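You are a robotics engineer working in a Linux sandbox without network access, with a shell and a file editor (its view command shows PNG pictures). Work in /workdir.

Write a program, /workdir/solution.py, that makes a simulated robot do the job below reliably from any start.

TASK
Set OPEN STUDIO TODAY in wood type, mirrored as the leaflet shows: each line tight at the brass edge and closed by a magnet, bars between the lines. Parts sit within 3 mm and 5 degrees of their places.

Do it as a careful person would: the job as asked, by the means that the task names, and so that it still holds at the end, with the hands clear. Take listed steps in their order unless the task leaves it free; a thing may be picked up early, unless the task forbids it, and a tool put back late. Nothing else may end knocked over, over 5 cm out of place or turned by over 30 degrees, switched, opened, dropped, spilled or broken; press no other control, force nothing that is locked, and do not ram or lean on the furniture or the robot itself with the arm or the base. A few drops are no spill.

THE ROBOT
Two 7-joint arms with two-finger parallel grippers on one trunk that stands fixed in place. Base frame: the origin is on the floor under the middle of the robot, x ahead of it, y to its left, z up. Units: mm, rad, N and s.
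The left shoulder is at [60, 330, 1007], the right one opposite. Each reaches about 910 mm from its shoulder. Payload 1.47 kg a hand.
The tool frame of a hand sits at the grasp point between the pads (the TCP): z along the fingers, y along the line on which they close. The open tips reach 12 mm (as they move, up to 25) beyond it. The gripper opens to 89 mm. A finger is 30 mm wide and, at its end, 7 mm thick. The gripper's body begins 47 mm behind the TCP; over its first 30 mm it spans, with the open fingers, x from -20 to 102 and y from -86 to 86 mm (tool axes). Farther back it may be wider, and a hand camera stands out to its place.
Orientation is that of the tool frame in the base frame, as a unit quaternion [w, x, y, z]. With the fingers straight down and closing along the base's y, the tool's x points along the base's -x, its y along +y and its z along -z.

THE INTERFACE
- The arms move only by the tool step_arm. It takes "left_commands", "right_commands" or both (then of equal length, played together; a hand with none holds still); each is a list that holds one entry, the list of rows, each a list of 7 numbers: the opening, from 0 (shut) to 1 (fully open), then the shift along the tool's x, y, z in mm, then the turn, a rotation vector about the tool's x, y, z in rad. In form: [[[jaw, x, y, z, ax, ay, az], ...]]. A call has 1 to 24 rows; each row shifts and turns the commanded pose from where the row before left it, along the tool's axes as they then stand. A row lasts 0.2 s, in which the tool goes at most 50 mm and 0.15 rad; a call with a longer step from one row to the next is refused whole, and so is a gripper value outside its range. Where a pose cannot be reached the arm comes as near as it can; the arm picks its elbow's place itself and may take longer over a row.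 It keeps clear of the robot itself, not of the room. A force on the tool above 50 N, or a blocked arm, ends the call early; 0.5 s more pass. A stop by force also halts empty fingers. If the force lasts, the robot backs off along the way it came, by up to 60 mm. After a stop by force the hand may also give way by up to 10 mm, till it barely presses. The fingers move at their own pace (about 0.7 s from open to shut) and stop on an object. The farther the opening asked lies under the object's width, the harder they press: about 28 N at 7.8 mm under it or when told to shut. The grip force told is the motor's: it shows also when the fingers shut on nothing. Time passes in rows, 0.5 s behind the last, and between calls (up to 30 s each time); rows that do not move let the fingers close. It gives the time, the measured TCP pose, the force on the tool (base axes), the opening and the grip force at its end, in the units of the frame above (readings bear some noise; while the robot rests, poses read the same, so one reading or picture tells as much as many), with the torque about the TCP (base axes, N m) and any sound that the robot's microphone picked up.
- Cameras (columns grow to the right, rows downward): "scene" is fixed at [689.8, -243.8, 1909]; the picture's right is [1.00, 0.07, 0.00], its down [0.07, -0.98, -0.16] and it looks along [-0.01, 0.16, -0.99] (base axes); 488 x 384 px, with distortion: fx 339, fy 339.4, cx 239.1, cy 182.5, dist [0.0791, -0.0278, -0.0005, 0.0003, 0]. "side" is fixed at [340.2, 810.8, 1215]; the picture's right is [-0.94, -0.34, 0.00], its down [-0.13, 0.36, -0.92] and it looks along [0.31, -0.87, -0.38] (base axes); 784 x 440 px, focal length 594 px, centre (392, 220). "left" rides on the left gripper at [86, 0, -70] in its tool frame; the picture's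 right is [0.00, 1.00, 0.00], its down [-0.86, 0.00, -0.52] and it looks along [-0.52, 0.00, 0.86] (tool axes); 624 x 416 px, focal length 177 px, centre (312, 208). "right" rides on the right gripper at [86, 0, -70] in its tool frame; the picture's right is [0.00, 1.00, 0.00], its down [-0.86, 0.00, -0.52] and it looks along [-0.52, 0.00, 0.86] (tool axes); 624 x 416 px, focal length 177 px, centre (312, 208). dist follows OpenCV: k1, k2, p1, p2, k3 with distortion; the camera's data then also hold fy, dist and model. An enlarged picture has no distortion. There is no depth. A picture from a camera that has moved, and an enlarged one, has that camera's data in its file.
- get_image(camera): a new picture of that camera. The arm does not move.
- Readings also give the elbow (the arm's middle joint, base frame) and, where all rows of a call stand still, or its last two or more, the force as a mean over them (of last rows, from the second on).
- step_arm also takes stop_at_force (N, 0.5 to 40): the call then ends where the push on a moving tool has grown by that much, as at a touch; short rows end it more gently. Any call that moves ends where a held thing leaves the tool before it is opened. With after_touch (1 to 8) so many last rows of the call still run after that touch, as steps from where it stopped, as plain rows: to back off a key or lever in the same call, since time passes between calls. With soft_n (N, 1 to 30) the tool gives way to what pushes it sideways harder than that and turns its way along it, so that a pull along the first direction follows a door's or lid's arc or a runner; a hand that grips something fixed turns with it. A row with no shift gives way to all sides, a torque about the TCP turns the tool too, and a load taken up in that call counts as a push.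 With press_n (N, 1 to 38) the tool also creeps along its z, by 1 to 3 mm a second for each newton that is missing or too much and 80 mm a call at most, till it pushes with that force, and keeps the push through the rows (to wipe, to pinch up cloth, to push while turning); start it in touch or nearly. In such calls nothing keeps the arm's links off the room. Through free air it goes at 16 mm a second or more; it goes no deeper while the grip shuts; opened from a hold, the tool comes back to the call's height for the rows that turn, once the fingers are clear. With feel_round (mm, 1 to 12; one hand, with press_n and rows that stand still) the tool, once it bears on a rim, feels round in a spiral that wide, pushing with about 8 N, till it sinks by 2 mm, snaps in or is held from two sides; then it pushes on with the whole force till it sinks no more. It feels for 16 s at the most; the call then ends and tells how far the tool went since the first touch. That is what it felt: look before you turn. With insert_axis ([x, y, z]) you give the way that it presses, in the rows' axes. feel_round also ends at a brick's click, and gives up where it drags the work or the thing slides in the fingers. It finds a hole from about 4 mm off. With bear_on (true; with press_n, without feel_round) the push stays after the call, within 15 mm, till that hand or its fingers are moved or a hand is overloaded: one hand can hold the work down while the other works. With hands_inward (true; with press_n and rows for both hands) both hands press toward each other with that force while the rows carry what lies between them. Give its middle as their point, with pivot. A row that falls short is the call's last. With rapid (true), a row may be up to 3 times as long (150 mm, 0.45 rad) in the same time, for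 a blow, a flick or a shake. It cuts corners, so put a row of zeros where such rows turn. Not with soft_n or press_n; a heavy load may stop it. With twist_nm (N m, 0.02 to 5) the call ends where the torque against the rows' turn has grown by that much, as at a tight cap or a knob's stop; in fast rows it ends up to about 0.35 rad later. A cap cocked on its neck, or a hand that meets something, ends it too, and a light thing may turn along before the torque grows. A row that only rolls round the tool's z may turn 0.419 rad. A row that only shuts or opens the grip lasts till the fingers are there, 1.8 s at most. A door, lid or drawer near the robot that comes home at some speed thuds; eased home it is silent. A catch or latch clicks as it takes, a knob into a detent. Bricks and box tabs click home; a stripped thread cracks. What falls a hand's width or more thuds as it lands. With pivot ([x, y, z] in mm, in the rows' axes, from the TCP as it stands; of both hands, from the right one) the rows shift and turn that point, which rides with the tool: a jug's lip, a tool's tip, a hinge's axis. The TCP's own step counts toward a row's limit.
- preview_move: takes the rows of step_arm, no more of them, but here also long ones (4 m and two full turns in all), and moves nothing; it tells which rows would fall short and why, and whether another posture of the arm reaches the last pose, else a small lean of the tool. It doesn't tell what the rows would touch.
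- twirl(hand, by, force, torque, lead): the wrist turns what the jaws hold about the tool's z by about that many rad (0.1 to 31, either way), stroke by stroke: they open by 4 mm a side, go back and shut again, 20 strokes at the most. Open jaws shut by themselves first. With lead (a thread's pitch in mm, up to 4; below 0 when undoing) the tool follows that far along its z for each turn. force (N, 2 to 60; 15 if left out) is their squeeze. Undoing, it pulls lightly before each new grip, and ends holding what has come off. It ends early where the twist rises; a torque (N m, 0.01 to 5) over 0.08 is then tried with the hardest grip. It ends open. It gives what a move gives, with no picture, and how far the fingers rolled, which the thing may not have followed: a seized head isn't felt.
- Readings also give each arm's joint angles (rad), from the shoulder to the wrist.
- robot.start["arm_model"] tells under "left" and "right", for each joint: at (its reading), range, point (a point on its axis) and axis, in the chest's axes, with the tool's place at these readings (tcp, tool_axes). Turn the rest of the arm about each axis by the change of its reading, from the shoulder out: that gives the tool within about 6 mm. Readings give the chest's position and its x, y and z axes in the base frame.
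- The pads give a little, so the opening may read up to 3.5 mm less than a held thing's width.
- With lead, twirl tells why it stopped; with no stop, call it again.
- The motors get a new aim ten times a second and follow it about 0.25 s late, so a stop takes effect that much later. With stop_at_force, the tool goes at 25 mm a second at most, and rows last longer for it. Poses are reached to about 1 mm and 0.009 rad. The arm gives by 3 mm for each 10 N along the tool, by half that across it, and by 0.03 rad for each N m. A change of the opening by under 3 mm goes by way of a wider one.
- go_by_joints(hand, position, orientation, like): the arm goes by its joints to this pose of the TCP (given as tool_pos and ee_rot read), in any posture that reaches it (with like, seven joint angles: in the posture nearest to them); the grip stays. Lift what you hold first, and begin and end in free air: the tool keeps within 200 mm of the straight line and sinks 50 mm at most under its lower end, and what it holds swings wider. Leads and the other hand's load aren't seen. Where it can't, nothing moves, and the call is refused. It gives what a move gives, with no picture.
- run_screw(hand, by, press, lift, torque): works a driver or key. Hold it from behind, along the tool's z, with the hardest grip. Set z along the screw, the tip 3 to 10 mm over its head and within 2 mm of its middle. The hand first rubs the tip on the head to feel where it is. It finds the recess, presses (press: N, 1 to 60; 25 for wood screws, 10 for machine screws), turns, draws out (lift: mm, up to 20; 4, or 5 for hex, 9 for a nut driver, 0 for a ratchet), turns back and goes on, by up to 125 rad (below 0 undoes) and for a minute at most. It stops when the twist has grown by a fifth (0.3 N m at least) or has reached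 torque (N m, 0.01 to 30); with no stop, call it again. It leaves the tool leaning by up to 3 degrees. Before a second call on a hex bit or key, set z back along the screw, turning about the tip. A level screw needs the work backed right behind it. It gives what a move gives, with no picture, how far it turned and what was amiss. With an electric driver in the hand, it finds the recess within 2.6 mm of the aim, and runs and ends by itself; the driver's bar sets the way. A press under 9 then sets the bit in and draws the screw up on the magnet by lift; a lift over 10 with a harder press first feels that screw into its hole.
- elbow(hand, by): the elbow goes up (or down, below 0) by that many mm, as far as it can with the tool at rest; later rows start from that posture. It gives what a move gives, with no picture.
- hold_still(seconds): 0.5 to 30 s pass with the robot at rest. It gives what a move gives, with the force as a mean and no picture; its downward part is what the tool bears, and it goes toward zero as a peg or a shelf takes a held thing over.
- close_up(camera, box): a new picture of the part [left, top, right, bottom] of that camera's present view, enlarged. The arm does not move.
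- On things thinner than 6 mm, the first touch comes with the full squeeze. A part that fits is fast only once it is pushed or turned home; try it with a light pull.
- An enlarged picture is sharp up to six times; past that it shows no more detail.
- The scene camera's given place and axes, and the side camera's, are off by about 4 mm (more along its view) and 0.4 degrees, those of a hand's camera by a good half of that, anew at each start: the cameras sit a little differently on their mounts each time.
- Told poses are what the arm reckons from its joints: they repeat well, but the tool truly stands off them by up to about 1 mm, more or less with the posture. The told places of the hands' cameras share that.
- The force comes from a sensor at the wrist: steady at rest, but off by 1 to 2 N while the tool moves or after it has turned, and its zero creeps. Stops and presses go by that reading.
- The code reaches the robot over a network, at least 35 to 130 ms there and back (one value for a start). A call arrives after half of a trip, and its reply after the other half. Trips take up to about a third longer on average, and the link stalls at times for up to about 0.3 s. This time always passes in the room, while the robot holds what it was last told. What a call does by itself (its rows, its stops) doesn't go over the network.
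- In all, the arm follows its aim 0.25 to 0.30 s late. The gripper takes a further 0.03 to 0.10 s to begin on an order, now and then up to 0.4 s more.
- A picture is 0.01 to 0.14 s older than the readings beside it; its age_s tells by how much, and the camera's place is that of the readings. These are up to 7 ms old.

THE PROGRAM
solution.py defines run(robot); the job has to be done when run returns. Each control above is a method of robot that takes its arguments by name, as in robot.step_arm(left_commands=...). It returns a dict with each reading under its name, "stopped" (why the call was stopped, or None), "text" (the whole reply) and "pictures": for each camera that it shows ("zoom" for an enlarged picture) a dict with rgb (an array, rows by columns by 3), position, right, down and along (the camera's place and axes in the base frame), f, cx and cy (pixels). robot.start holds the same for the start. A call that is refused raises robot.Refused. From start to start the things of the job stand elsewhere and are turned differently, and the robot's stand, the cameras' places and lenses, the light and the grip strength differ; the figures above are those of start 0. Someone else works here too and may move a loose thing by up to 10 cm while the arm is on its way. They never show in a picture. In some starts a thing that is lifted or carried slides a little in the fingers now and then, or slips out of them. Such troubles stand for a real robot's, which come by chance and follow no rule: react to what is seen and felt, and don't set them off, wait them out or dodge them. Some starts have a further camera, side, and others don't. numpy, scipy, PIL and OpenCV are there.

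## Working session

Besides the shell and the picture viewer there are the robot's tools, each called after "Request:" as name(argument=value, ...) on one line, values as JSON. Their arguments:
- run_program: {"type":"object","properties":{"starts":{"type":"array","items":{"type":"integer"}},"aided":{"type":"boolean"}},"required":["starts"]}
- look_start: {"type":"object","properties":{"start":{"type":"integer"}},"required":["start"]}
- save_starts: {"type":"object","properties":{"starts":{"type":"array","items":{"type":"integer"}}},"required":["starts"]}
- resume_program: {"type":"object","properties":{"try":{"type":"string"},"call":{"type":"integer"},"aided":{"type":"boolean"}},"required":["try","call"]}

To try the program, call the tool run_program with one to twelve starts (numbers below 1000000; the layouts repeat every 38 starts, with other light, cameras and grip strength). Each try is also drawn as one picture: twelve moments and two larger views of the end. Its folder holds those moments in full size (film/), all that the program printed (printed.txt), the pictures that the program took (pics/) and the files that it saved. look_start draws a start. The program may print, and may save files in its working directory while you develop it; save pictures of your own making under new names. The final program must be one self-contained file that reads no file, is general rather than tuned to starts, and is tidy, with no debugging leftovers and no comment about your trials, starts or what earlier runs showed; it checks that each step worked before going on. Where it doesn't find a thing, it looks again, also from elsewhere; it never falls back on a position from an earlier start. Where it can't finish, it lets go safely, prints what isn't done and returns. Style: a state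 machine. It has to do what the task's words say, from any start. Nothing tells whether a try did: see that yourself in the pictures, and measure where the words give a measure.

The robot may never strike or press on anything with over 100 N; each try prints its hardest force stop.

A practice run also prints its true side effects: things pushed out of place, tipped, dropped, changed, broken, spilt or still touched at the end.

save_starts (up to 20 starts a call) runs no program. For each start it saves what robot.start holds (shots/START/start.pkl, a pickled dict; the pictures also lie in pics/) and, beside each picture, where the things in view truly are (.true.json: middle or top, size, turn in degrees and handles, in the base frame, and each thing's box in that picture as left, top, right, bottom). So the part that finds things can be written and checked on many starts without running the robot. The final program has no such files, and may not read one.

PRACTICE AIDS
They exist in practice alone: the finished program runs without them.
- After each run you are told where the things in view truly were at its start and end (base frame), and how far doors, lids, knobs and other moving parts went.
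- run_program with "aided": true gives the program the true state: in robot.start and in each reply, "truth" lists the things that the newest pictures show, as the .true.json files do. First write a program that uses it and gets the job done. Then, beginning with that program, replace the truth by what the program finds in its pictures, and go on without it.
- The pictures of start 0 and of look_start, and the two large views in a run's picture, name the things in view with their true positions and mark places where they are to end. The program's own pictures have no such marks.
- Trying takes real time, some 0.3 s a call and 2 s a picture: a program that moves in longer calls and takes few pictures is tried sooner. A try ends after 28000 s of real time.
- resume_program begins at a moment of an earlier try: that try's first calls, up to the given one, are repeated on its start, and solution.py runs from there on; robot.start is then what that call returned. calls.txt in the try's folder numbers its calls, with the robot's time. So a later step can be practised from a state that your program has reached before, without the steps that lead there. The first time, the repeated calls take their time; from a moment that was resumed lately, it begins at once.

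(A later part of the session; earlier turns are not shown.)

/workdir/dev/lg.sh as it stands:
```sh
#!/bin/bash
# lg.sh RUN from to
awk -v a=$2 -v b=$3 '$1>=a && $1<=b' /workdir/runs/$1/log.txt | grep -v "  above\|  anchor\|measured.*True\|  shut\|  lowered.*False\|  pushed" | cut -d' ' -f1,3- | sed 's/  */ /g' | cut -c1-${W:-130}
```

```bash
cd /workdir; dev/lg.sh 021_start18 60 1000 | grep -v "found\|hover" | head -150; grep -n "magnet" runs/021_start18/log.txt | grep -v measured | cut -c1-150
```

```text
61 160 nothing wood [ 27. 384. 6.] 1 
87 215 nothing wood [ 28. 384. 6.] 1 
97 236 survey: ['A', 'D', 'D', 'E', 'I', 'N', 'O', 'O', 'O', 'P', 'S', 'T', 'T', 'U', 'Y', 'bar', 'bar', 'magnet', 'magnet', 'magn
97 236 a bar <- bar at (-1, -147) right cost 0.0 gap 7.0 to [29. 0. 6.] lean 0 skew 0 w 18.0 [0. 0. 1.]
111 265 in hand 0.63 [-0.88 0.9 2.61] [-2.25 -0.06 -0.24]
119 282 a bar <- bar at (-0, 147) right cost 0.0 gap 7.0 to [-29. 0. 6.] lean 0 skew 0 w 18.0 [0. 0. 1.]
129 305 TEST DROP bar [-25. 23. 36.]
129 305 None [-30. 0. 58.]
142 321 a bar <- bar at (-25, 23) right cost 1.6 gap 7.0 to [ 80. -150. 2.] lean 8 skew 0 w 18.0 [0. 0. 1.]
153 351 down [ 1.2 0.7 -0.3] [-0.1 -0.2 0.4]
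164 364 a bar <- bar at (80, -150) right cost 0.0 gap 7.0 to [-29. 0. 6.] lean 0 skew 0 w 18.0 [0. 0. 1.]
176 388 in hand 0.89 [-0.78 0.15 -0.4 ] [0.65 0. 0.14]
184 405 the O of OPEN <- O at (56, -276) right cost 0.0 gap 7.0 to [ 58. -75. 12.] lean 0 skew 0 w 40.0 [0. 0. 1.]
196 432 in hand 0.83 [-0.16 -0.33 -1.04] [-0.31 0.06 0.4 ]
206 452 the P of OPEN <- P at (160, -251) right cost 0.0 gap 7.0 to [ 58. -49. 12.] lean 0 skew 0 w 40.0 [0. 0. 1.]
218 482 TEST TUMBLE P [ 62. -57. 45.] 1 55
218 482 None [ 62. -52. 118.]
229 500 nothing wood [ 66. -15. 6.] 1 
232 505 nothing wood [ 67. -17. 6.] 1 
242 532 the P of OPEN <- P at (69, -16) right cost 3.4 gap 7.0 to [ 0. 160. 8.] lean 15 skew 0 w 23.0 [ 0. 0. -1.]
253 563 down [-0.2 -0.3 -0.3] [ 0.1 -0.3 0.1]
265 583 the P of OPEN <- P at (0, 160) left cost 2.0 gap 7.0 to [ 0. 160. 9.] lean 20 skew 0 w 40.0 [ 1. 0. -0.2]
278 615 down [-0.4 -0.8 0.4] [-0.2 0.1 0.3]
294 642 nothing wood [ -4. 159. 6.] 1 
298 648 nothing wood [ -5. 159. 6.] 1 
302 654 preview right hand would fall short: row 3 (row 3: the arm would meet the robot's body; short by 21.0 mm and 0.175 rad; an
311 679 the P of OPEN <- P at (-2, 160) left cost 2.0 gap 7.0 to [ 0. 160. 9.] lean 20 skew 0 w 40.0 [0.2 0. 1. ]
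324 711 down [ 0.1 -0.3 1.6] [-0.4 -0.2 0.2]
341 738 the P of OPEN <- P at (0, 160) right cost 0.0 gap 7.0 to [ 58. -49. 12.] lean 0 skew 0 w 40.0 [0. 0. 1.]
353 759 in hand 0.75 [-0.05 -0.67 -1.65] [-0.55 -0.03 0.23]
357 767 lowered [0.46 0.03 8.35] drop 1.8 [-0.5 -0.1 0. ] True
361 773 in hand 0.73 [-0.53 -0.05 0.3 ] [-0.14 -0.15 0.14]
365 783 lowered [-0.46 0.05 8.62] drop 1.8 [-0.6 -0.2 -0.3] True
369 788 in hand 0.74 [ 0.31 0.07 -0.28] [-0.14 -0.28 0.1 ]
379 812 the E of OPEN <- E at (-72, 203) right cost 0.2 gap 7.0 to [ 58. -29. 12.] lean 0 skew 0 w 40.0 [0. 0. 1.]
389 829 TEST DROP E [ 51. -15. 53.]
389 829 None [ 58. -22. 76.]
413 868 the E of OPEN <- E at (54, -16) right cost 4.3 gap 4.0 to [ 0. 160. 8.] lean 7 skew 0 w 20.0 [0. 0. 1.]
416 879 the E of OPEN <- E at (52, -16) right cost 5.8 gap 4.0 to [ 0. 160. 8.] lean 11 skew 0 w 20.0 [0. 0. 1.]
419 885 nothing wood [ 52. -16. 16.] 1 
419 888 the E of OPEN <- E at (50, -15) right cost 5.9 gap 7.0 to [ 0. 160. 8.] lean 2 skew 0 w 20.0 [0. 0. 1.]
430 912 down [-0.3 -0.6 -0.9] [ 0.1 -0.1 -0.1]
441 925 the E of OPEN <- E at (0, 160) right cost 0.0 gap 7.0 to [ 58. -29. 12.] lean 0 skew 0 w 40.0 [0. 0. 1.]
452 945 in hand 0.75 [-0.35 1.61 -0.05] [ 0.65 -0.29 0.15]
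464 970 the N of OPEN <- N at (-90, -376) right cost 0.0 gap 7.0 to [58. -5. 12.] lean 14 skew 0 w 40.0 [0. 0. 1.]
477 994 in hand 0.76 [-0.25 0.65 -1.4 ] [0.81 0.27 0.31]
488 the magnet of OPEN <- magnet at (90, -343) right cost 0.0 gap 7.0 to [58. 20. 11.] lean 0 skew 0 w 36.0 [0. 0. 1.]
500 TEST DROP magnet [59. 5. 43.]
500 None [59. 26. 68.]
510 nothing red [76. 52. 6.] 1 
513 nothing red [76. 51. 6.] 1 
523 the magnet of OPEN <- magnet at (62, 50) right cost 3.5 gap 7.0 to [ 0. 160. 7.] lean 8 skew 0 w 24.0 [ 0. 0. -1.]
534 down [0.1 0.2 0.6] [0. 0.1 0.6]
546 nothing wood [ -5. 165. 6.] 1 
546 the magnet of OPEN <- magnet at (-3, -333) right cost 0.0 gap 7.0 to [58. 21. 11.] lean 0 skew 0 w 36.0 [0. 0. 1.]
557 in hand 0.65 [-0.97 1.02 -1.05] [-0.02 0.07 0.21]
567 the S of STUDIO <- S at (-57, -237) right cost 0.0 gap 7.0 to [ 0. -77. 12.] lean 0 skew 0 w 40.0 [0. 0. 1.]
579 TEST DROP S [ -5. -88. 42.]
579 None [ 0. -71. 69.]
603 the S of STUDIO <- S at (-1, -82) right cost 2.0 gap 7.0 to [ 0. 160. 8.] lean 24 skew 0 w 22.0 [0. 0. 1.]
614 down [-0.1 0.6 23. ] [-0.2 0.1 0.3]
626 the S of STUDIO <- S at (0, 160) right cost 0.0 gap 7.0 to [ 0. -77. 12.] lean 0 skew 0 w 40.0 [0. 0. 1.]
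629 nothing wood [ 0. 160. 8.] 1 
629 None [0.698, 0.754, -0.087, 1.346, 0.072, 1.045, 0.593]
639 the S of STUDIO <- S at (-1, 161) right cost 0.0 gap 7.0 to [ 0. -77. 12.] lean 1 skew 0 w 40.0 [0. 0. 1.]
650 in hand 0.81 [-0.55 1.96 -0.44] [ 6.5 -0.29 0.44]
662 the T of STUDIO <- T at (180, -68) right cost 0.6 gap 7.0 to [ 0. -56. 12.] lean 10 skew 0 w 40.0 [0. 0. 1.]
675 in hand 0.75 [ 0.19 -1.34 -1.08] [-0.63 -0.23 -0.24]
685 the U of STUDIO <- U at (-2, -436) right cost 0.0 gap 7.0 to [ 0. -30. 12.] lean 0 skew 0 w 40.0 [0. 0. 1.]
697 in hand 0.73 [-0.22 -1.28 -1.18] [-0.77 -0.11 0.15]
707 the D of STUDIO <- D at (-87, 257) left cost 0.1 gap 7.0 to [ 0. -5. 12.] lean 0 skew 0 w 40.0 [0. 0. 1.]
718 preview left hand would fall short: row 4, 5, 6 (row 4: joint 1 at its end (1 is at the shoulder); short by 41.0 mm and 0.279 
721 swing refused left [1.965, 0.564, -2.634, 2.283, 0.265, 1.375, 0.428]
727 in hand 0.77 [1.15 1.51 0.31] [ 1.05 -0.07 0.41]
737 the I of STUDIO <- I at (159, -361) right cost 0.0 gap 7.0 to [ 0. 13. 12.] lean 0 skew 0 w 40.0 [0. 0. 1.]
751 TEST TUMBLE I [ 6. -2. 45.] 1 55
751 None [ 5. 8. 118.]
762 nothing wood [-2. 27. 6.] 1 
766 nothing wood [-1. 25. 6.] 1 
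782 the I of STUDIO <- I at (1, 27) left cost 9.4 gap 7.0 to [ 0. 160. 8.] lean 30 skew 0 w 40.0 [ 0. 0. -1.]
788 nothing wood [ 1. 27. 12.] 1 
788 None [2.766, -1.129, -1.925, 1.681, -0.841, 0.74, -0.579]
801 nothing wood [ -5. 163. 6.] 1 
802 nothing wood [-2. 26. 6.] 1 
808 nothing wood [-1. 26. 6.] 1 
812 preview right hand would fall short: row 3 (row 3: the arm would meet the robot's body; short by 13.0 mm and 0.105 rad; anothe
822 the I of STUDIO <- I at (1, 27) left cost 9.4 gap 7.0 to [ 0. 160. 8.] lean 30 skew 0 w 40.0 [ 0. 0. -1.]
835 down [ 0.8 -0.2 20.8] [ 0.2 -0.3 0. ]
850 nothing wood [ -7. 178. 6.] 1 
855 the I of STUDIO <- I at (0, 160) left cost 1.0 gap 7.0 to [ 0. 160. 4.] lean 30 skew 0 w 40.0 [ 1. 0. -0.2]
858 nothing wood [ 0. 160. 8.] 1 
858 None [0.744, 0.773, -0.665, 1.531, 0.969, 1.353, 0.815]
872 nothing wood [ -3. 155. 6.] 1 
875 nothing wood [ -3. 158. 6.] 1 
885 the I of STUDIO <- I at (1, 159) right cost 1.0 gap 7.0 to [ -30. -160. 4.] lean 50 skew 0 w 40.0 [ 1. 0. -0.2]
896 down [ 0.5 -0. -2.9] [-0.1 0.1 0.6]
910 nothing wood [ -31. -157. 6.] 1 
913 nothing wood [ -31. -157. 6.] 1 
918 halt: None [ 7.3 -54.8 0. ] 29.0 [1.71, 1.759, -1.806, 2.265, -1.646, -1.203, 3.063] 283 -104
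919 preview right hand would fall short: row 1, 2 (row 1: joint 7 at its end (1 is at the shoulder); short by 53.0 mm and 0.489 ra
920 preview right hand would fall short: row 1 (row 1: the arm would meet the robot's body; short by 23.0 mm and 0.157 rad; anothe
921 preview right hand would fall short: row 1 (row 1: joint 7 at its end (1 is at the shoulder); short by 54.0 mm and 0.419 rad; 
922 preview right hand would fall short: row 1, 2 (row 1: joint 7 at its end (1 is at the shoulder); short by 50.0 mm and 0.471 ra
928 the I of STUDIO <- I at (-30, -158) right cost 1.0 gap 7.0 to [ 0. 160. 8.] lean 30 skew 0 w 40.0 [-0.2 0. 1. ]
929 preview right hand would fall short: row 2, 3, 4, 5 (row 2: joint 6, 7 at its end (1 is at the shoulder); short by 26.0 mm and
932 swung right [-2.416, 0.911, 2.297, 2.253, -0.634, 1.588, 1.332]
943 down [-1.1 1. 19. ] [-0.5 0. 0.7]
958 the I of STUDIO <- I at (-4, 161) right cost 0.0 gap 7.0 to [ 0. 13. 12.] lean 1 skew 0 w 40.0 [0. 0. 1.]
970 in hand 0.82 [-0.39 1.78 0.37] [ 0.68 -0.05 0.14]
980 the O of STUDIO <- O at (-73, 406) left cost 0.1 gap 7.0 to [ 0. 32. 12.] lean 0 skew 0 w 40.0 [0. 0. 1.]
990 preview left hand would fall short: row 4, 5, 6 (row 4: joint 1 at its end (1 is at the shoulder); short by 8.0 mm and 0.052 r
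993 swing refused left [0.525, -0.756, -0.764, 2.271, -0.496, 1.478, 1.176]
997 in hand 0.76 [ 0.51 -0.95 -0.44] [-0.78 0.05 0.12]
10:54  147   found magnet at (72, 321) 0.99 z 7.0 yaw 90 [-0.  0.  1.] 1 
19:70  177   found magnet at (90, -343) 0.98 z 7.0 yaw 30 [ 0. -0.  1.] 1 
20:71  178   found magnet at (-3, -333) 0.99 z 7.0 yaw 171 [-0. -0.  1.] 1 
31:97  236 survey: ['A', 'D', 'D', 'E', 'I', 'N', 'O', 'O', 'O', 'P', 'S', 'T', 'T', 'U', 'Y', 'bar', 'bar', 'magnet', 'magnet', 'magnet']
182:488 1015 the magnet of OPEN <- magnet at (90, -343) right cost 0.0 gap 7.0 to [58. 20. 11.] lean 0 skew 0 w 36.0 [0. 0. 1.]
185:500 1047   TEST DROP magnet [59.  5. 43.]
194:523 1082   found magnet at (62, 50) 0.83 z 18.2 yaw 97 [-0.    0.39 -0.92] 4 [np.float64(0.82), np.float64(0.83), np.float64(0.82), np.float64(0.0
195:523 1084 the magnet of OPEN <- magnet at (62, 50) right cost 3.5 gap 7.0 to [  0. 160.   7.] lean 8 skew 0 w 24.0 [ 0.  0. -1.]
205:546 1126 the magnet of OPEN <- magnet at (-3, -333) right cost 0.0 gap 7.0 to [58. 21. 11.] lean 0 skew 0 w 36.0 [0. 0. 1.]
433:1007 1972 the magnet of STUDIO <- magnet at (72, 321) left cost 0.0 gap 7.0 to [ 0. 57. 11.] lean 0 skew 0 w 36.0 [0. 0. 1.]
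574:1280 2501 survey: ['A', 'D', 'D', 'E', 'I', 'N', 'O', 'O', 'O', 'P', 'S', 'T', 'T', 'U', 'Y', 'bar', 'bar', 'magnet', 'magnet']
576:1301 2536 survey: ['A', 'D', 'D', 'E', 'I', 'N', 'O', 'O', 'O', 'P', 'S', 'T', 'T', 'U', 'Y', 'bar', 'bar', 'magnet', 'magnet']
578:1325 2575 survey: ['A', 'D', 'D', 'E', 'I', 'N', 'O', 'O', 'O', 'P', 'S', 'T', 'T', 'U', 'Y', 'bar', 'bar', 'magnet', 'magnet']
581:1351 2613 survey: ['A', 'D', 'D', 'E', 'I', 'N', 'O', 'O', 'O', 'P', 'S', 'T', 'T', 'U', 'Y', 'bar', 'bar', 'magnet', 'magnet']
586:1383 2667 survey: ['A', 'D', 'D', 'E', 'I', 'N', 'O', 'O', 'O', 'P', 'S', 'T', 'T', 'U', 'Y', 'bar', 'bar', 'magnet', 'magnet']
```

```bash
cd /workdir; cat src/50_finding.py; cat dev/v1.py; cat dev/lib.py
```

```text
# --------------------------------------------------------------------------- finding parts

KINDS = {"wood": list(LETTERS.values()), "red": [MAGNET], "brown": [BAR]}
PLAUSIBLE, SEEN, LIKELY, SURE = 0.42, 0.62, 0.72, 0.88
DEEP_SHADE = 0.4


class Part:
    """A part, where it was last seen, and how well it then matched the picture (0 to 1)."""

    def __init__(self, kind, T, match):
        self.kind, self.T, self.match = kind, T, match
        self.doubted = self.seen_from_sides = False

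    @property
    def box(self):
        return self.kind.box(self.T)

    @property
    def place(self):
        return self.T[:3, 3]

    @property
    def upright(self):
        return self.T[2, 2] > 0.75

    def __str__(self):
        return "{} at ({:.0f}, {:.0f})".format(self.kind.name, *self.place[:2])


def in_chase(point):
    return bool(np.all(np.abs(point[:2]) < CHASE_OUTER))


def ground(point):
    """The height of what lies under a point: the chase's floor, the bed or the desk."""
    if in_chase(point):
        return 0.0
    return BED_Z if np.all(np.abs(point[:2]) < BED_HALF) else DESK_Z


def up_axis(T):
    """The axis of the frame T that points most nearly up, in that frame."""
    k = np.abs(T[2, :3]).argmax()
    return np.eye(3)[k] * np.sign(T[2, k])


def tilt_of(T):
    """By how many degrees a part at T is off lying on one of its faces."""
    return np.degrees(np.arccos(min(1.0, np.abs(T[2, :3]).max())))


def levelled(T):
    """The orientation of T without its slight tilt."""
    up = T[:3, :3] @ up_axis(T)
    axis = np.cross(up, Z)
    return rotation(axis * np.arccos(min(up[2], 1.0)) / max(np.linalg.norm(axis), 1e-9)) @ T[:3, :3]


def slopes_at(spot):
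    """The ways in which a part may lie at a spot, as (tilt, height under its middle): flat, or on the bed's edge."""
    slopes = [(np.eye(3), ground(spot))]
    for k in range(2):
        beyond = np.abs(spot[:2]) - BED_HALF
        if abs(beyond[k]) < 22 and beyond[1 - k] < 15:
            outward = np.eye(3)[k] * np.sign(spot[k])
            slopes.append((turn(np.cross(Z, outward), 17), BED_Z - 2))
    return slopes


def covered(view, boxes, margin=0.0):
    """The pixels of a view that the boxes cover."""
    canvas = np.zeros(view.rgb.shape[:2], np.uint8)
    back = inverse(view.camera)
    for T, low, high in boxes:
        seen = apply(back @ T, corners(np.subtract(low, margin), np.add(high, margin)))
        if seen[:, 2].min() > 5:
            cv2.fillConvexPoly(canvas, cv2.convexHull(np.round(view.pixels(seen)).astype(np.int32)), 1)
    return canvas > 0


def blobs(view, mask, least_area):
    """The patches of a mask that cover at least so many square mm, as (spot on the press, pixels), largest first."""
    joined = cv2.morphologyEx(mask.astype(np.uint8), cv2.MORPH_CLOSE, np.ones((3, 3)))
    count, labels, stats, middles = cv2.connectedComponentsWithStats(joined)
    found = []
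    for i in 1 + np.argsort(-stats[1:, cv2.CC_STAT_AREA]):
        if stats[i, cv2.CC_STAT_AREA] < 12:
            break
        spot = view.on_plane(middles[i], 6.0)
        if stats[i, cv2.CC_STAT_AREA] / view.scale_at(spot) ** 2 >= least_area:
            found.append((spot, labels == i))
    return found


def likeness(view, kind, T, others):
    """How well the colours on a part at T agree with the picture, and how much of the part shows."""
    eye = view.camera[:3, 3]
    weight = np.maximum(((apply(inverse(T), eye) - kind.skin) * kind.skin_normals).sum(1), 0)
    points, weight = apply(T, kind.skin[weight > 0]), weight[weight > 0] / weight.sum()
    u = view.project(points)
    shows = view.contains(u) & ~hidden(eye, points, view.finger_boxes() + walls_near(T[:3, 3]) + list(others))
    columns, rows = np.round(u[shows]).astype(int).T
    drawn = kind.draw(view, inverse(view.camera) @ T, np.zeros(view.rgb.shape[:2], np.uint8))
    agreement = 1.0
    for label, agreeing, rim in ((1, view.mask(kind.material, DEEP_SHADE), 0.4), (2, ~view.mask(kind.material), 1.3)):
        size = 1 + 2 * max(1, round(rim * view.scale_at(T[:3, 3])))
        share = weight[shows] * cv2.erode(np.uint8(drawn == label), np.ones((size, size)))[rows, columns]
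        agreement *= (share @ agreeing[rows, columns] + 0.01) / (share.sum() + 0.01)
    return agreement, weight[shows].sum()


def judged(views, kind, T, fit, others):
    """A part at a fitted pose, with its match to the views."""
    agreement, shown = np.array([likeness(view, kind, T, others) for view in views]).T
    return Part(kind, T, fit.support * (agreement @ shown) / shown.sum() if fit.count >= 20 and shown.max() > 0.25 else 0.0)


def flush(view, T, others):
    """A bar's pose T, slid along its length to where the picture has its ends."""
    ticks = np.arange(-260, 261)
    points = apply(T, ticks[:, None] * Y + BAR.high @ np.abs(up_axis(T)) * up_axis(T))
    u = view.project(points)
    shows = view.contains(u) & ~hidden(view.camera[:3, 3], points, view.finger_boxes() + list(others))
    columns, rows = np.round(u[shows]).astype(int).T
    votes = np.zeros(len(ticks))
    votes[shows] = 2.0 * view.mask("brown", DEEP_SHADE)[rows, columns] - 1
    score = np.convolve(votes, np.ones(int(BAR.size[1])), "same") - 0.05 * np.abs(ticks) + 4 * (ticks == 0)
    return T @ pose(p=ticks[score.argmax()] * Y)


def slid(view, kind, T, others, reaches):
    """A part fitted to a view from a guess T, whose height and tilt are kept."""
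    def moved(x):
        return shifted(pose(rotation(x[3:]) @ T[:3, :3], T[:3, 3]), x[:3])

    back = inverse(view.camera)
    fit = fit_edges(kind, [view], lambda x, _: back @ moved(x), (3, 3, 0.03, 0, 0, 0.1), reaches, others)
    return judged([view], kind, moved(fit.x), fit, others)


def flat_height(kind, T):
    """The height of a part's middle if it lies flat on the ground near the pose T."""
    heights = {ground(T[:3, 3] + shift) + kind.high @ np.abs(up_axis(T)) for shift in (3 * X, -3 * X, 3 * Y, -3 * Y)}
    return min(heights, key=lambda z: abs(z - T[2, 3]))


def refined(view, kind, T, others=(), reach=8.0):
    """A part fitted to a view from a guess T; if it seems to stand flat, it is fitted as standing flat."""
    T = flush(view, T, others) if kind is BAR else T
    reaches = [r for r in (8.0, 5.0, 3.5, 2.5) if r <= min(reach, kind.size.max() / 7)]
    T, _ = fit_pose(kind, [view], T, (6, 6, 6, 0.12, 0.12, 0.2), reaches + [2.0, 1.5], others)
    T, fit = fit_pose(kind, [view], T, (4, 4, 4, 0.15, 0.15, 0.15), (1.5, 1.0, 0.7), others)
    best = judged([view], kind, T, fit, others)
    eye, points, height = view.camera[:3, 3], kind.corners(T), flat_height(kind, T)
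    if best.match < 0.3:
        return best
    sunk = min(map(ground, points)) - points[:, 2].min()
    best.match *= np.clip(1.4 - 0.1 * sunk, 0.3, 1.0)
    if tilt_of(T) < 25 and T[2, 3] - height < 0.05 * np.linalg.norm(eye - T[:3, 3]):
        place = eye + (T[:3, 3] - eye) * (height - eye[2]) / (T[2, 3] - eye[2])
        flat = slid(view, kind, pose(levelled(T), place), others, (2.0, 1.5, 1.0, 0.7))
        allowance = 0.25 if sunk > 1 and in_chase(T[:3, 3]) else 0.1 if degrees_between(flat.T, T) < 5 else 0.03
        if flat.match > best.match - allowance:
            return flat
    return best


def seen_again(view, part, others):
    """A known part fitted to a new view; a height and tilt that were seen from the sides are kept."""
    if part.seen_from_sides:
        return slid(view, part.kind, part.T, others, (3.5, 2.5, 2.0, 1.5, 1.0, 0.7))
    return refined(view, part.kind, part.T, others)


def triangulated(views, kind, T, others):
    """A part fitted to views from several sides, from a guess T."""
    T, _ = fit_pose(kind, views, T, (4, 4, 4, 0.2, 0.2, 0.2), (3.5, 2.5, 2.0, 1.5, 1.5, 1.2), others)
    seen = {id(view): inverse(view.camera) @ T for view in views}
    fit = fit_across(kind, views, lambda x, view: seen[id(view)] @ twist(x), (2, 2, 2, 0.1, 0.1, 0.1),
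                     (2.5, 2.0, 1.5, 1.0, 0.7), others)
    part = judged(views, kind, T @ twist(fit.x), fit, others)
    height = flat_height(kind, part.T)
    if tilt_of(part.T) < 4 and abs(part.place[2] - height) < 2:
        part.T = pose(levelled(part.T), (*part.place[:2], height))
    part.seen_from_sides = True
    return part


def held_part(view, kind, T, others):
    """A part fitted between the fingers from a guess T.

    It counts as swung in them only if that fits clearly better; a magnet's outline does not tell.
    """
    view.opening += 5
    T = flush(view, T, others) if kind is BAR else T
    closing = np.abs(np.round(view.tool[:3, 1] @ T[:3, :3]))
    spreads = [np.r_[5 - 4 * closing, 0.01 + swing * closing] for swing in (0.004, 0.15)]
    firm, swung = (judged([view], kind, *fit_pose(kind, [view], T, spread, (5, 3.5, 2.5, 1.5, 1, 0.7, 0.5), others), others)
                   for spread in spreads)
    return swung if kind is not MAGNET and swung.match > firm.match + 0.04 else firm


def upright_guesses(view, kinds, spot, blob, unknown):
    """The poses at which drawings of the kinds, standing upright and turned every way, best cover a blob."""
    radius = max(np.linalg.norm(kind.high) for kind in kinds)
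    scale = min(1.0, 30 / radius / view.scale_at(spot))
    rows, columns = np.nonzero(blob)
    half = int(radius * view.scale_at(spot) * scale * 1.3) + 3
    border = 1.7 * half / scale
    origin = np.array([columns.min(), rows.min()]) - border
    size = ((np.array([np.ptp(columns), np.ptp(rows)]) + 2 * border) * scale).astype(int) + 1
    evidence = 0.5 * view.mask(kinds[0].material) + 0.5 * view.mask(kinds[0].material, 0.6)
    evidence = cv2.GaussianBlur(np.float32(np.where(unknown, 0.5, evidence)), (0, 0), 0.4 / scale)
    warp = np.c_[scale * np.eye(2), (0.5 - origin) * scale - 0.5]
    evidence = cv2.warpAffine(evidence, warp, tuple(size), borderValue=0.5)
    ticks = [origin[k] + (np.arange(size[k] - 2 * half) + half + 0.5) / scale - 0.5 for k in (0, 1)]
    back, middle = inverse(view.camera), view.project(spot)
    corner = middle - (half + 0.5) / scale + 0.5
    weights = np.float32([0.0, 2.0, -1.2, -0.5])
    guesses = []
    for kind, (tilt, floor) in product(kinds, slopes_at(spot)):
        z, scores = floor + kind.high[2], []
        for yaw in range(0, 180 if kind.reversible else 360, 10):
            R = tilt @ turn(Z, yaw)
            drawn = kind.draw(view, back @ pose(R, view.on_plane(middle, z)),
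                              np.zeros((2 * half + 1,) * 2, np.uint8), corner, scale)
            drawn[(cv2.dilate(drawn, np.ones((5, 5))) > 0) & (drawn == 0)] = 3
            _, score, _, (i, j) = cv2.minMaxLoc(cv2.matchTemplate(evidence, weights[drawn], cv2.TM_CCORR))
            scores.append((score - np.sum(drawn == 1), kind, pose(R, view.on_plane((ticks[0][i], ticks[1][j]), z))))
        guesses += [guess for k, guess in enumerate(scores)
                    if guess[0] >= max(scores[k - 1][0], scores[k + 1 - len(scores)][0])]
    guesses.sort(key=lambda guess: -guess[0])
    return [guess[1:] for guess in guesses[:3 + len(kinds) // 2 + len(slopes_at(spot))]]


def bar_guesses(view, spot, blob):
    """Poses of a bar along a blob, lying on the ground or on other things."""
    pixels = np.argwhere(blob)[::3, ::-1]
    for rise in (0.0, WALL_HEIGHT, 2 * WALL_HEIGHT):
        points = view.on_plane(pixels, ground(spot) + BAR.high[2] + rise)
        way = np.linalg.eigh(np.cov(points.T))[1][:, 2]
        yield BAR, pose(turn(Z, heading(way) + 90), points.mean(0))


class Hull:
    """The space round a spot, in cells; each tells for each view how its pixel speaks for a part's face being there."""

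    CELL, SHAPE = 2.0, np.array([50, 50, 42])

    def __init__(self, views, material, spot, fresh, others, terrain):
        self.spot, self.corner = spot, np.r_[spot[:2] - self.CELL * self.SHAPE[:2] / 2, DESK_Z - 6]
        cells = self.corner + self.CELL * (np.argwhere(np.ones(self.SHAPE)) + 0.5)
        self.solid = np.float32(cells[:, 2] < terrain.heights(cells, 0) - 2.5)
        self.eyes = np.array([view.camera[:3, 3] for view in views])
        self.votes = np.zeros((2, len(cells), len(views)), np.float32)
        for k, view in enumerate(views):
            u = view.project(cells)
            shows = view.contains(u) & ~hidden(self.eyes[k], cells, view.finger_boxes() + walls_near(spot) + others)
            columns, rows = np.round(u[shows]).astype(int).T
            self.votes[0, shows, k] = (np.float32(fresh[k]) - ~view.mask(material, DEEP_SHADE))[rows, columns]
            self.votes[1, shows, k] = 0.2 - view.mask(material)[rows, columns]
        self.votes = self.votes.reshape(-1, len(views))

    def scores(self, speckles, R, p):
        """How well a part agrees with the views at each of many orientations R and places p."""
        points, normals, dark = speckles
        cells = ((points @ R.transpose(0, 2, 1) + (p - self.corner)[:, None]) / self.CELL).astype(int)
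        cells = np.ravel_multi_index(np.moveaxis(cells, -1, 0), self.SHAPE, mode="clip")
        sight = self.eyes - p[:, None]
        facing = np.maximum(normals @ (sight / np.linalg.norm(sight, axis=-1, keepdims=True) @ R).transpose(0, 2, 1), 0)
        return (facing * self.votes[cells + dark * len(self.solid)]).sum((1, 2)) - 3000 * self.solid[cells].sum(1)

    def guesses(self, kind):
        """The poses, however tilted or raised, that agree best: found by climbing from many random ones."""
        random, speckles = np.random.default_rng(0), kind.speckles(6)
        R = Rotation.random(4000, random).as_matrix()
        rise = random.uniform(ground(self.spot) + 5, 42, (len(R), 1))
        p = self.spot + (self.eyes[0] - self.spot) * (rise - self.spot[2]) / (self.eyes[0, 2] - self.spot[2])
        p += random.normal(0, 6, p.shape) * [1, 1, 0]
        scores = self.scores(speckles, R, p)
        for count, stride in ((80, 5), (70, 4), (60, 4), (50, 3), (40, 3), (35, 2), (30, 2), (25, 1.5), (20, 1), (20, 1)):
            best = np.argsort(-scores)[:count]
            steps = random.normal(0, stride, (count, 24, 6)) * np.sign(np.arange(24))[:, None]
            R = Rotation.from_rotvec(0.06 * steps[..., 3:].reshape(-1, 3)).as_matrix() @ np.repeat(R[best], 24, 0)
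            p = (p[best, None] + 0.6 * steps[..., :3]).reshape(-1, 3)
            scores = self.scores(speckles, R, p)
            best = scores.reshape(count, 24).argmax(1) + 24 * np.arange(count)
            R, p, scores = R[best], p[best], scores[best]
        chosen = []
        for T in (pose(R[k], p[k]) for k in np.argsort(-scores)):
            if all(degrees_between(T, other) > 15 or distance(T, other) > 5 for other in chosen):
                chosen.append(T)
        return chosen[:5] + variants(kind, chosen[0])


def variants(kind, T):
    """The other poses at which a part's body fills about the same room as at T."""
    middle = pose(p=(kind.body_low + kind.body_high) / 2)
    return [T @ middle @ pose(turn(Z, flip) @ turn(Y, roll)) @ inverse(middle)
            for flip, roll in product((0, 180), (0, 90, 180, 270))][1:]


def is_plain(part):
    """Whether one view is enough to tell how a part lies."""
    return part is not None and part.match >= SURE and (tilt_of(part.T) < 1 or not in_chase(part.place))


def best_of(parts, least):
    """The part that matches best, if any matches well enough."""
    return max((part for part in parts if part.match >= least), key=lambda part: part.match, default=None)


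def leaflet_boxes(view):
    """Steps that enclose the leaflet, which leans back from its foot behind the bed."""
    xs, ys = np.arange(BED_HALF[0] + 2, 260.0, 2), np.arange(-600.0, 600.0, 2)
    paper = view.plan(np.uint8(view.mask("paper")), pose(p=DESK_Z * Z), xs, ys)
    count, labels, stats, _ = cv2.connectedComponentsWithStats(cv2.morphologyEx(paper, cv2.MORPH_CLOSE, np.ones((5, 5))))
    if count < 2 or stats[1:, cv2.CC_STAT_WIDTH].max() < 100:
        return []
    rows, columns = np.nonzero(labels == 1 + stats[1:, cv2.CC_STAT_WIDTH].argmax())
    foot = xs[int(np.percentile(rows, 0.5))]
    span = ys[columns[xs[rows] < foot + 16]]
    return [(np.eye(4), (foot + back - 2, span.min() - 4, DESK_Z), (foot + back + 10, span.max() + 4, DESK_Z + rise))
            for back in range(0, 200, 10) for rise in [min(LEAFLET_SLOPE * (back + 10), LEAFLET_HEIGHT)]]
exec(open('dev/lib.py').read())
R=runviews("/workdir/runs/"+sys.argv[1]); ims=[]
ns=[]
for w in sys.argv[2].split(','):
    if '-' in w: a,b=map(int,w.split('-')); ns+=[n for n in R if a<=n<=b and ('zoom' in R[n][0] or os.environ.get('ALL'))]
    else: ns.append(min(R,key=lambda n:abs(n-int(w)+.1)))
for n in ns[:12]:
    v,parts=getview(R,n); im=v.rgb.astype(np.uint8).copy()
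    cv2.putText(im,str(n),(5,30),0,1,(0,255,0),2)
    ims.append(cv2.resize(im,None,fx=float(os.environ.get('S',.7)),fy=float(os.environ.get('S',.7)),interpolation=cv2.INTER_AREA))
print(ns)
mont(ims,int(os.environ.get('C',4)),'pics/a.png')
import glob,pickle,sys,os
sys.path.insert(0,'/workdir/dev')
for f in sorted(glob.glob('/workdir/src/*.py')): exec(compile(open(f).read(),f,'exec'))
from mont import mont
def mkview(d,lens):
    v=View.__new__(View); v.__dict__.update(d); v.rgb=np.asarray(d['rgb'],np.float32); v.lens=lens; v._smooth=None; v._masks={}; return v
def overlay(v,model,T,blockers=(),im=None,col=(0,255,0)):
    im=v.rgb.astype(np.uint8).copy() if im is None else im
    e=visible_edges(model,v,inverse(v.camera)@T,blockers)
    for u in v.project(apply(T,e.points)): cv2.circle(im,(int(u[0]*16),int(u[1]*16)),14,col,-1,cv2.LINE_AA,4)
    return im
np.set_printoptions(suppress=True,linewidth=170,precision=3)
def load_collect(path):
    D=pickle.load(open(path,'rb')); L={'left':Lens(),'right':Lens()}; TT={}
    for side in L:
        V=[mkview(e[2],L[side]) for e in D['log'] if e[0]=='cal' and e[1]==side]
        T=D['T'].copy(); T[2,3]=762
        balance_white(V,T)
        T,fit=calibrate_lens(V,T); TT[side]=T
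        print(side,fit.x[:3],fit.x[3:6]*1000,T[:3,3],heading(T[:3,0]).round(3),round(fit.support,2),fit.count,L[side].gain)
        for v in V:
            T2,f=fit_pose(CHASE,[v],T,(2,2,2,0,0,.01),(1,.7,.5)); print('   ',f.x[:3],np.degrees(f.x[5]).round(3),round(f.support,2))
    return D,L,TT
import json
def picview(path,opening=89,lens=None,base=np.eye(4)):
    j=json.load(open(path.replace('.png','.json'))); j['rgb']=cv2.imread(path)[...,::-1]
    class A: pass
    a=A(); a.base=base; a.opening=opening; a.lens=lens or Lens(); a.tool=np.eye(4)
    v=View.__new__(View); v.rgb=j['rgb'].astype(np.float32); v.f=j['f']; v.centre=np.array([j['cx'],j['cy']])-.5
    u,_,w=np.linalg.svd(np.c_[j['right'],j['down'],j['along']]); v.told=base@pose(u@w,j['position'])
    v.tool=v.told@inverse(CAMERA_IN_TOOL); v.opening=opening; v.lens=a.lens; v._smooth=None; v._masks={}
    return v
def runviews(run):
    """views of a debug run: list of (call number, view, parts)"""
    run=glob.glob(f'/workdir/runs/{run:03d}_*')[0] if isinstance(run,int) else run
    fs=sorted((f for f in glob.glob(run+'/pics/*.png') if not os.path.basename(f).startswith('000')),key=lambda f:int(os.path.basename(f).split('_')[0]))
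    out={}
    with open(run+'/views.pkl','rb') as f:
        nums=[int(l.split()[0]) for l in open(run+'/calls.txt') if l.split()[-1] in('close_up','get_image')]
        for num,path in zip(nums[-len(fs):],fs):
            try: m=pickle.load(f)
            except EOFError: break
            out[num]=(path,m)
    return out
ALLK={k.name:k for ks in KINDS.values() for k in ks}
def getview(R,n):
    path,m=R[n]; L=Lens(); L.offset,L.gain=m['offset'],m['gain']
    v=mkview(dict(rgb=cv2.imread(path)[...,::-1],f=m['f'],centre=m['centre'],told=m['told'],tool=m['tool'],opening=m['opening']),L)
    return v,[Part(ALLK[k],T,1) for k,T in m['parts']]
def near(parts,p): return [q.box for q in parts if q is not p and np.linalg.norm(q.place-p.place)<45+p.kind.high.max()+q.kind.high.max()]
def diag(v,kind,T,others=(),gamma=.7):
    im=(255*(v.rgb/255)**gamma).astype(np.uint8).copy(); Tc=inverse(v.camera)@T
    e=visible_edges(kind,v,Tc,others)
    u,n,sc,off,st=edge_profiles(v,Tc,e,kind.tint,0.7); o,clear=nearest_edges(off,st,kind.edge_floor)
    close=clear&(np.abs(o)<np.maximum(.45*sc,1.2))
    for a,c,k in zip(u,close,clear): cv2.circle(im,(int(a[0]*16),int(a[1]*16)),22,(0,255,0) if c else (255,255,0) if k else (255,0,255),-1,cv2.LINE_AA,4)
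    return im
```

```bash
cd /workdir; awk '$1>=500 && $1<=546' runs/021_start18/log.txt | cut -c1-200; S=.5 python dev/v1.py 021_start18 510-523,538-546,1303-1305; cat src/45_parts.py
```

```text
500 1047   TEST DROP magnet [59.  5. 43.]
500 1047    None [59. 26. 68.]
505 1054   anchor [-0.4   0.4   1.14] -0.03 0.86 889 2
506 1055   measured O 1.0 [-0.25 -0.37 -0.  ] 0.1 True
506 1055   measured P 1.0 [-0.55 -0.23  0.  ] 0.0 True
506 1055   measured E 1.0 [-0.01  0.07 -0.  ] 0.3 True
506 1055   measured N 0.98 [ 0.24  0.44 -0.  ] 0.5 True
510 1059   nothing red [76. 52.  6.] 1 
513 1062   nothing red [76. 51.  6.] 1 
523 1082   found magnet at (62, 50) 0.83 z 18.2 yaw 97 [-0.    0.39 -0.92] 4 [np.float64(0.82), np.float64(0.83), np.float64(0.82), np.float64(0.08), np.float64(0.16), np.float64(0.06), np.float64(0.8
523 1084 the magnet of OPEN <- magnet at (62, 50) right cost 3.5 gap 7.0 to [  0. 160.   7.] lean 8 skew 0 w 24.0 [ 0.  0. -1.]
526 1092   hover 1.0 [ 0.5 -0.2 -0. ] 0.3 z 18.2
529 1097   shut 24.1 of 24.0 [-0.1  0.2 -0.7] [0.2 0.1 0.4]
534 1111   down [0.1 0.2 0.6] [0.  0.1 0.6]
541 1120   anchor [ 0.01 -0.01  0.18] 0.02 0.84 891 2
542 1121   measured O 1.0 [-0.27 -0.24 -0.  ] 0.2 True
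542 1121   measured P 1.0 [-0.56 -0.11  0.  ] 0.1 True
542 1121   measured E 0.99 [-0.01  0.18 -0.  ] 0.3 True
542 1121   measured N 0.99 [ 0.24  0.57 -0.  ] 0.5 True
546 1126   nothing wood [ -5. 165.   6.] 1 
546 1126 the magnet of OPEN <- magnet at (-3, -333) right cost 0.0 gap 7.0 to [58. 21. 11.] lean 0 skew 0 w 36.0 [0. 0. 1.]
[510, 513, 516, 520, 523, 540, 541, 542, 546, 1303]


# --------------------------------------------------------------------------- the parts

class Kind:
    """The shape and looks of one kind of part: a box, with a raised letter on it if it is type."""

    edge_floor = 4.0

    def __init__(self, name, size, material, tint, outlines=(), foot=0.0, rounding=0.0):
        self.name, self.size, self.material, self.tint = name, np.array(size, float), material, tint
        self.low, self.high = -self.size / 2, self.size / 2
        self.outlines = [np.reshape(outline, (-1, 2)).astype(float) for outline in outlines]
        self.body_low, self.body_high = self.low + [0, 0, foot], self.high.copy()
        self.reversible = name in ("bar", "magnet", "O", "I", "N", "S")
        if self.outlines:
            self.body_high[2] -= RELIEF
            sides = [(a, b) for outline in self.outlines for a, b in zip(outline, np.roll(outline, -1, 0))]
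            points = [along(a, b, 1.3) for a, b in sides]
            tangents = np.vstack([np.tile((b - a) / np.linalg.norm(b - a), (len(p), 1))
                                  for (a, b), p in zip(sides, points)])
            self.ink = Edges(*(np.pad(array, ((0, 0), (0, 1)))
                               for array in (np.vstack(points), tangents, tangents[:, ::-1] * [1, -1])))
        self.body = BoxOutline(self.body_low, self.body_high, max(1.3, self.size[1] / 50), 1.0, rounding)
        self.skin, self.skin_normals = self._skin(14)

    def _skin(self, count):
        """A grid of points on each face of the body, and their normals, as long as the faces are large."""
        ticks = [np.linspace(low + 1, high - 1, count) for low, high in zip(self.body_low, self.body_high)]
        faces = [(sign * np.eye(3)[k] * np.prod(np.delete(self.size, k)), list(product(*ticks[:k], [bound[k]], *ticks[k + 1:])))
                 for k in range(3) for sign, bound in ((-1, self.body_low), (1, self.body_high))]
        return np.vstack([points for _, points in faces]), np.repeat([normal for normal, _ in faces], count ** 2, 0)

    def speckles(self, count):
        """A few points on each face, their normals, and which of them are ink or steel."""
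        points, normals = self._skin(count)
        dark = (normals[:, 2] < 0) & (self.low[2] < self.body_low[2])
        for outline in self.outlines:
            dark ^= (normals[:, 2] > 0) & [cv2.pointPolygonTest(np.float32(outline), p[:2], False) > 0 for p in points]
        points[dark, 2] = np.sign(normals[dark, 2]) * self.high[2]
        return points, normals, dark

    def box(self, T):
        return T, self.low, self.high

    def corners(self, T):
        return apply(T, corners(self.low, self.high))

    def shows_foot(self, eye):
        return self.low[2] < self.body_low[2] > eye[2]

    def outline(self, view, T):
        """The outline in pixels of the part's body at pose T in the camera's frame."""
        return cv2.convexHull(view.pixels(apply(T, self.body.corners)).astype(np.float32))[:, 0]

    def draw(self, view, T, canvas, origin=(0, 0), scale=1.0):
        """Paints 1 where the part shows its material and 2 where it shows ink or a steel foot."""
        def fixed(u):
            return np.round(((u - origin + 0.5) * scale - 0.5) * 16).astype(np.int32)

        cv2.fillConvexPoly(canvas, fixed(self.outline(view, T)), 1, shift=4)
        if self.shows_foot(inverse(T)[:3, 3]):
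            foot = view.pixels(apply(T, corners(self.low, (*self.high[:2], self.body_low[2]))))
            cv2.fillConvexPoly(canvas, fixed(cv2.convexHull(np.float32(foot))[:, 0]), 2, shift=4)
        if self.outlines and inverse(T)[2, 3] > self.body_high[2]:
            for z in np.linspace(self.body_high[2], self.high[2], 3):
                shapes = [view.pixels(apply(T, np.c_[o, np.full(len(o), z)])) for o in self.outlines]
                cv2.fillPoly(canvas, [fixed(shape) for shape in shapes], 2, shift=4)
        return canvas

    def edges(self, view, T, others):
        """The edges that show at pose T in the camera's frame; wood has no outline against wood or brass."""
        eye = inverse(T)[:3, 3]
        edges = self.body.seen_from(eye, self.shows_foot(eye))
        walls = walls_near((view.camera @ T)[:3, 3])
        keep = ~hidden(view.camera[:3, 3], apply(view.camera @ T, edges.points), walls)
        if self.material != "red":
            beyond = apply(view.camera @ T, eye + 1.4 * (edges.points - edges.inward - eye))
            keep &= ~hidden(view.camera[:3, 3], beyond, list(others) + walls[5::2])
        edges = Edges(*(array[keep] for array in edges))
        if not self.outlines or eye[2] <= self.body_high[2]:
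            return edges
        ink = self.ink.points.copy()
        facing = ((eye - ink) * self.ink.inward).sum(1) > 0
        ink[:, 2] = np.where(facing, self.body_high[2], self.high[2])
        edges = Edges(*map(np.vstack, zip(edges, (ink, self.ink.tangents, self.ink.inward))))
        canvas = self.draw(view, T, np.zeros(view.rgb.shape[:2], np.uint8))
        seen = apply(T, edges.points)
        u = view.pixels(seen)
        tangent = view.pixels(seen + 0.1 * edges.tangents @ T[:3, :3].T) - u
        normal = tangent[:, ::-1] * [1, -1] / np.maximum(np.linalg.norm(tangent, axis=1), 1e-9)[:, None]
        inward = view.pixels(seen + 0.1 * edges.inward @ T[:3, :3].T) - u
        normal *= np.sign((normal * inward).sum(1))[:, None] * max(2.0, 0.45 * view.f / T[2, 3])
        inside, outside = (np.clip(np.round(u + s * normal), 0, np.array(canvas.shape[::-1]) - 1).astype(int)
                           for s in (1, -1))
        keep = (canvas[inside[:, 1], inside[:, 0]] == 1) & (canvas[outside[:, 1], outside[:, 0]] != 1)
        return Edges(*(array[keep] for array in edges))


LETTERS = {name: Kind(name, (width, 40, 23), "wood", (1.0, 0.0, -0.75), outlines)
           for name, (width, *outlines) in TYPE.items()}
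MAGNET = Kind("magnet", (24, 36, 22), "red", (1.0, -1.0, 0.0), foot=3.5, rounding=1.5)
BAR = Kind("bar", (18, 199, 12), "brown", (1.0, -0.4, -0.6), rounding=1.2)
```

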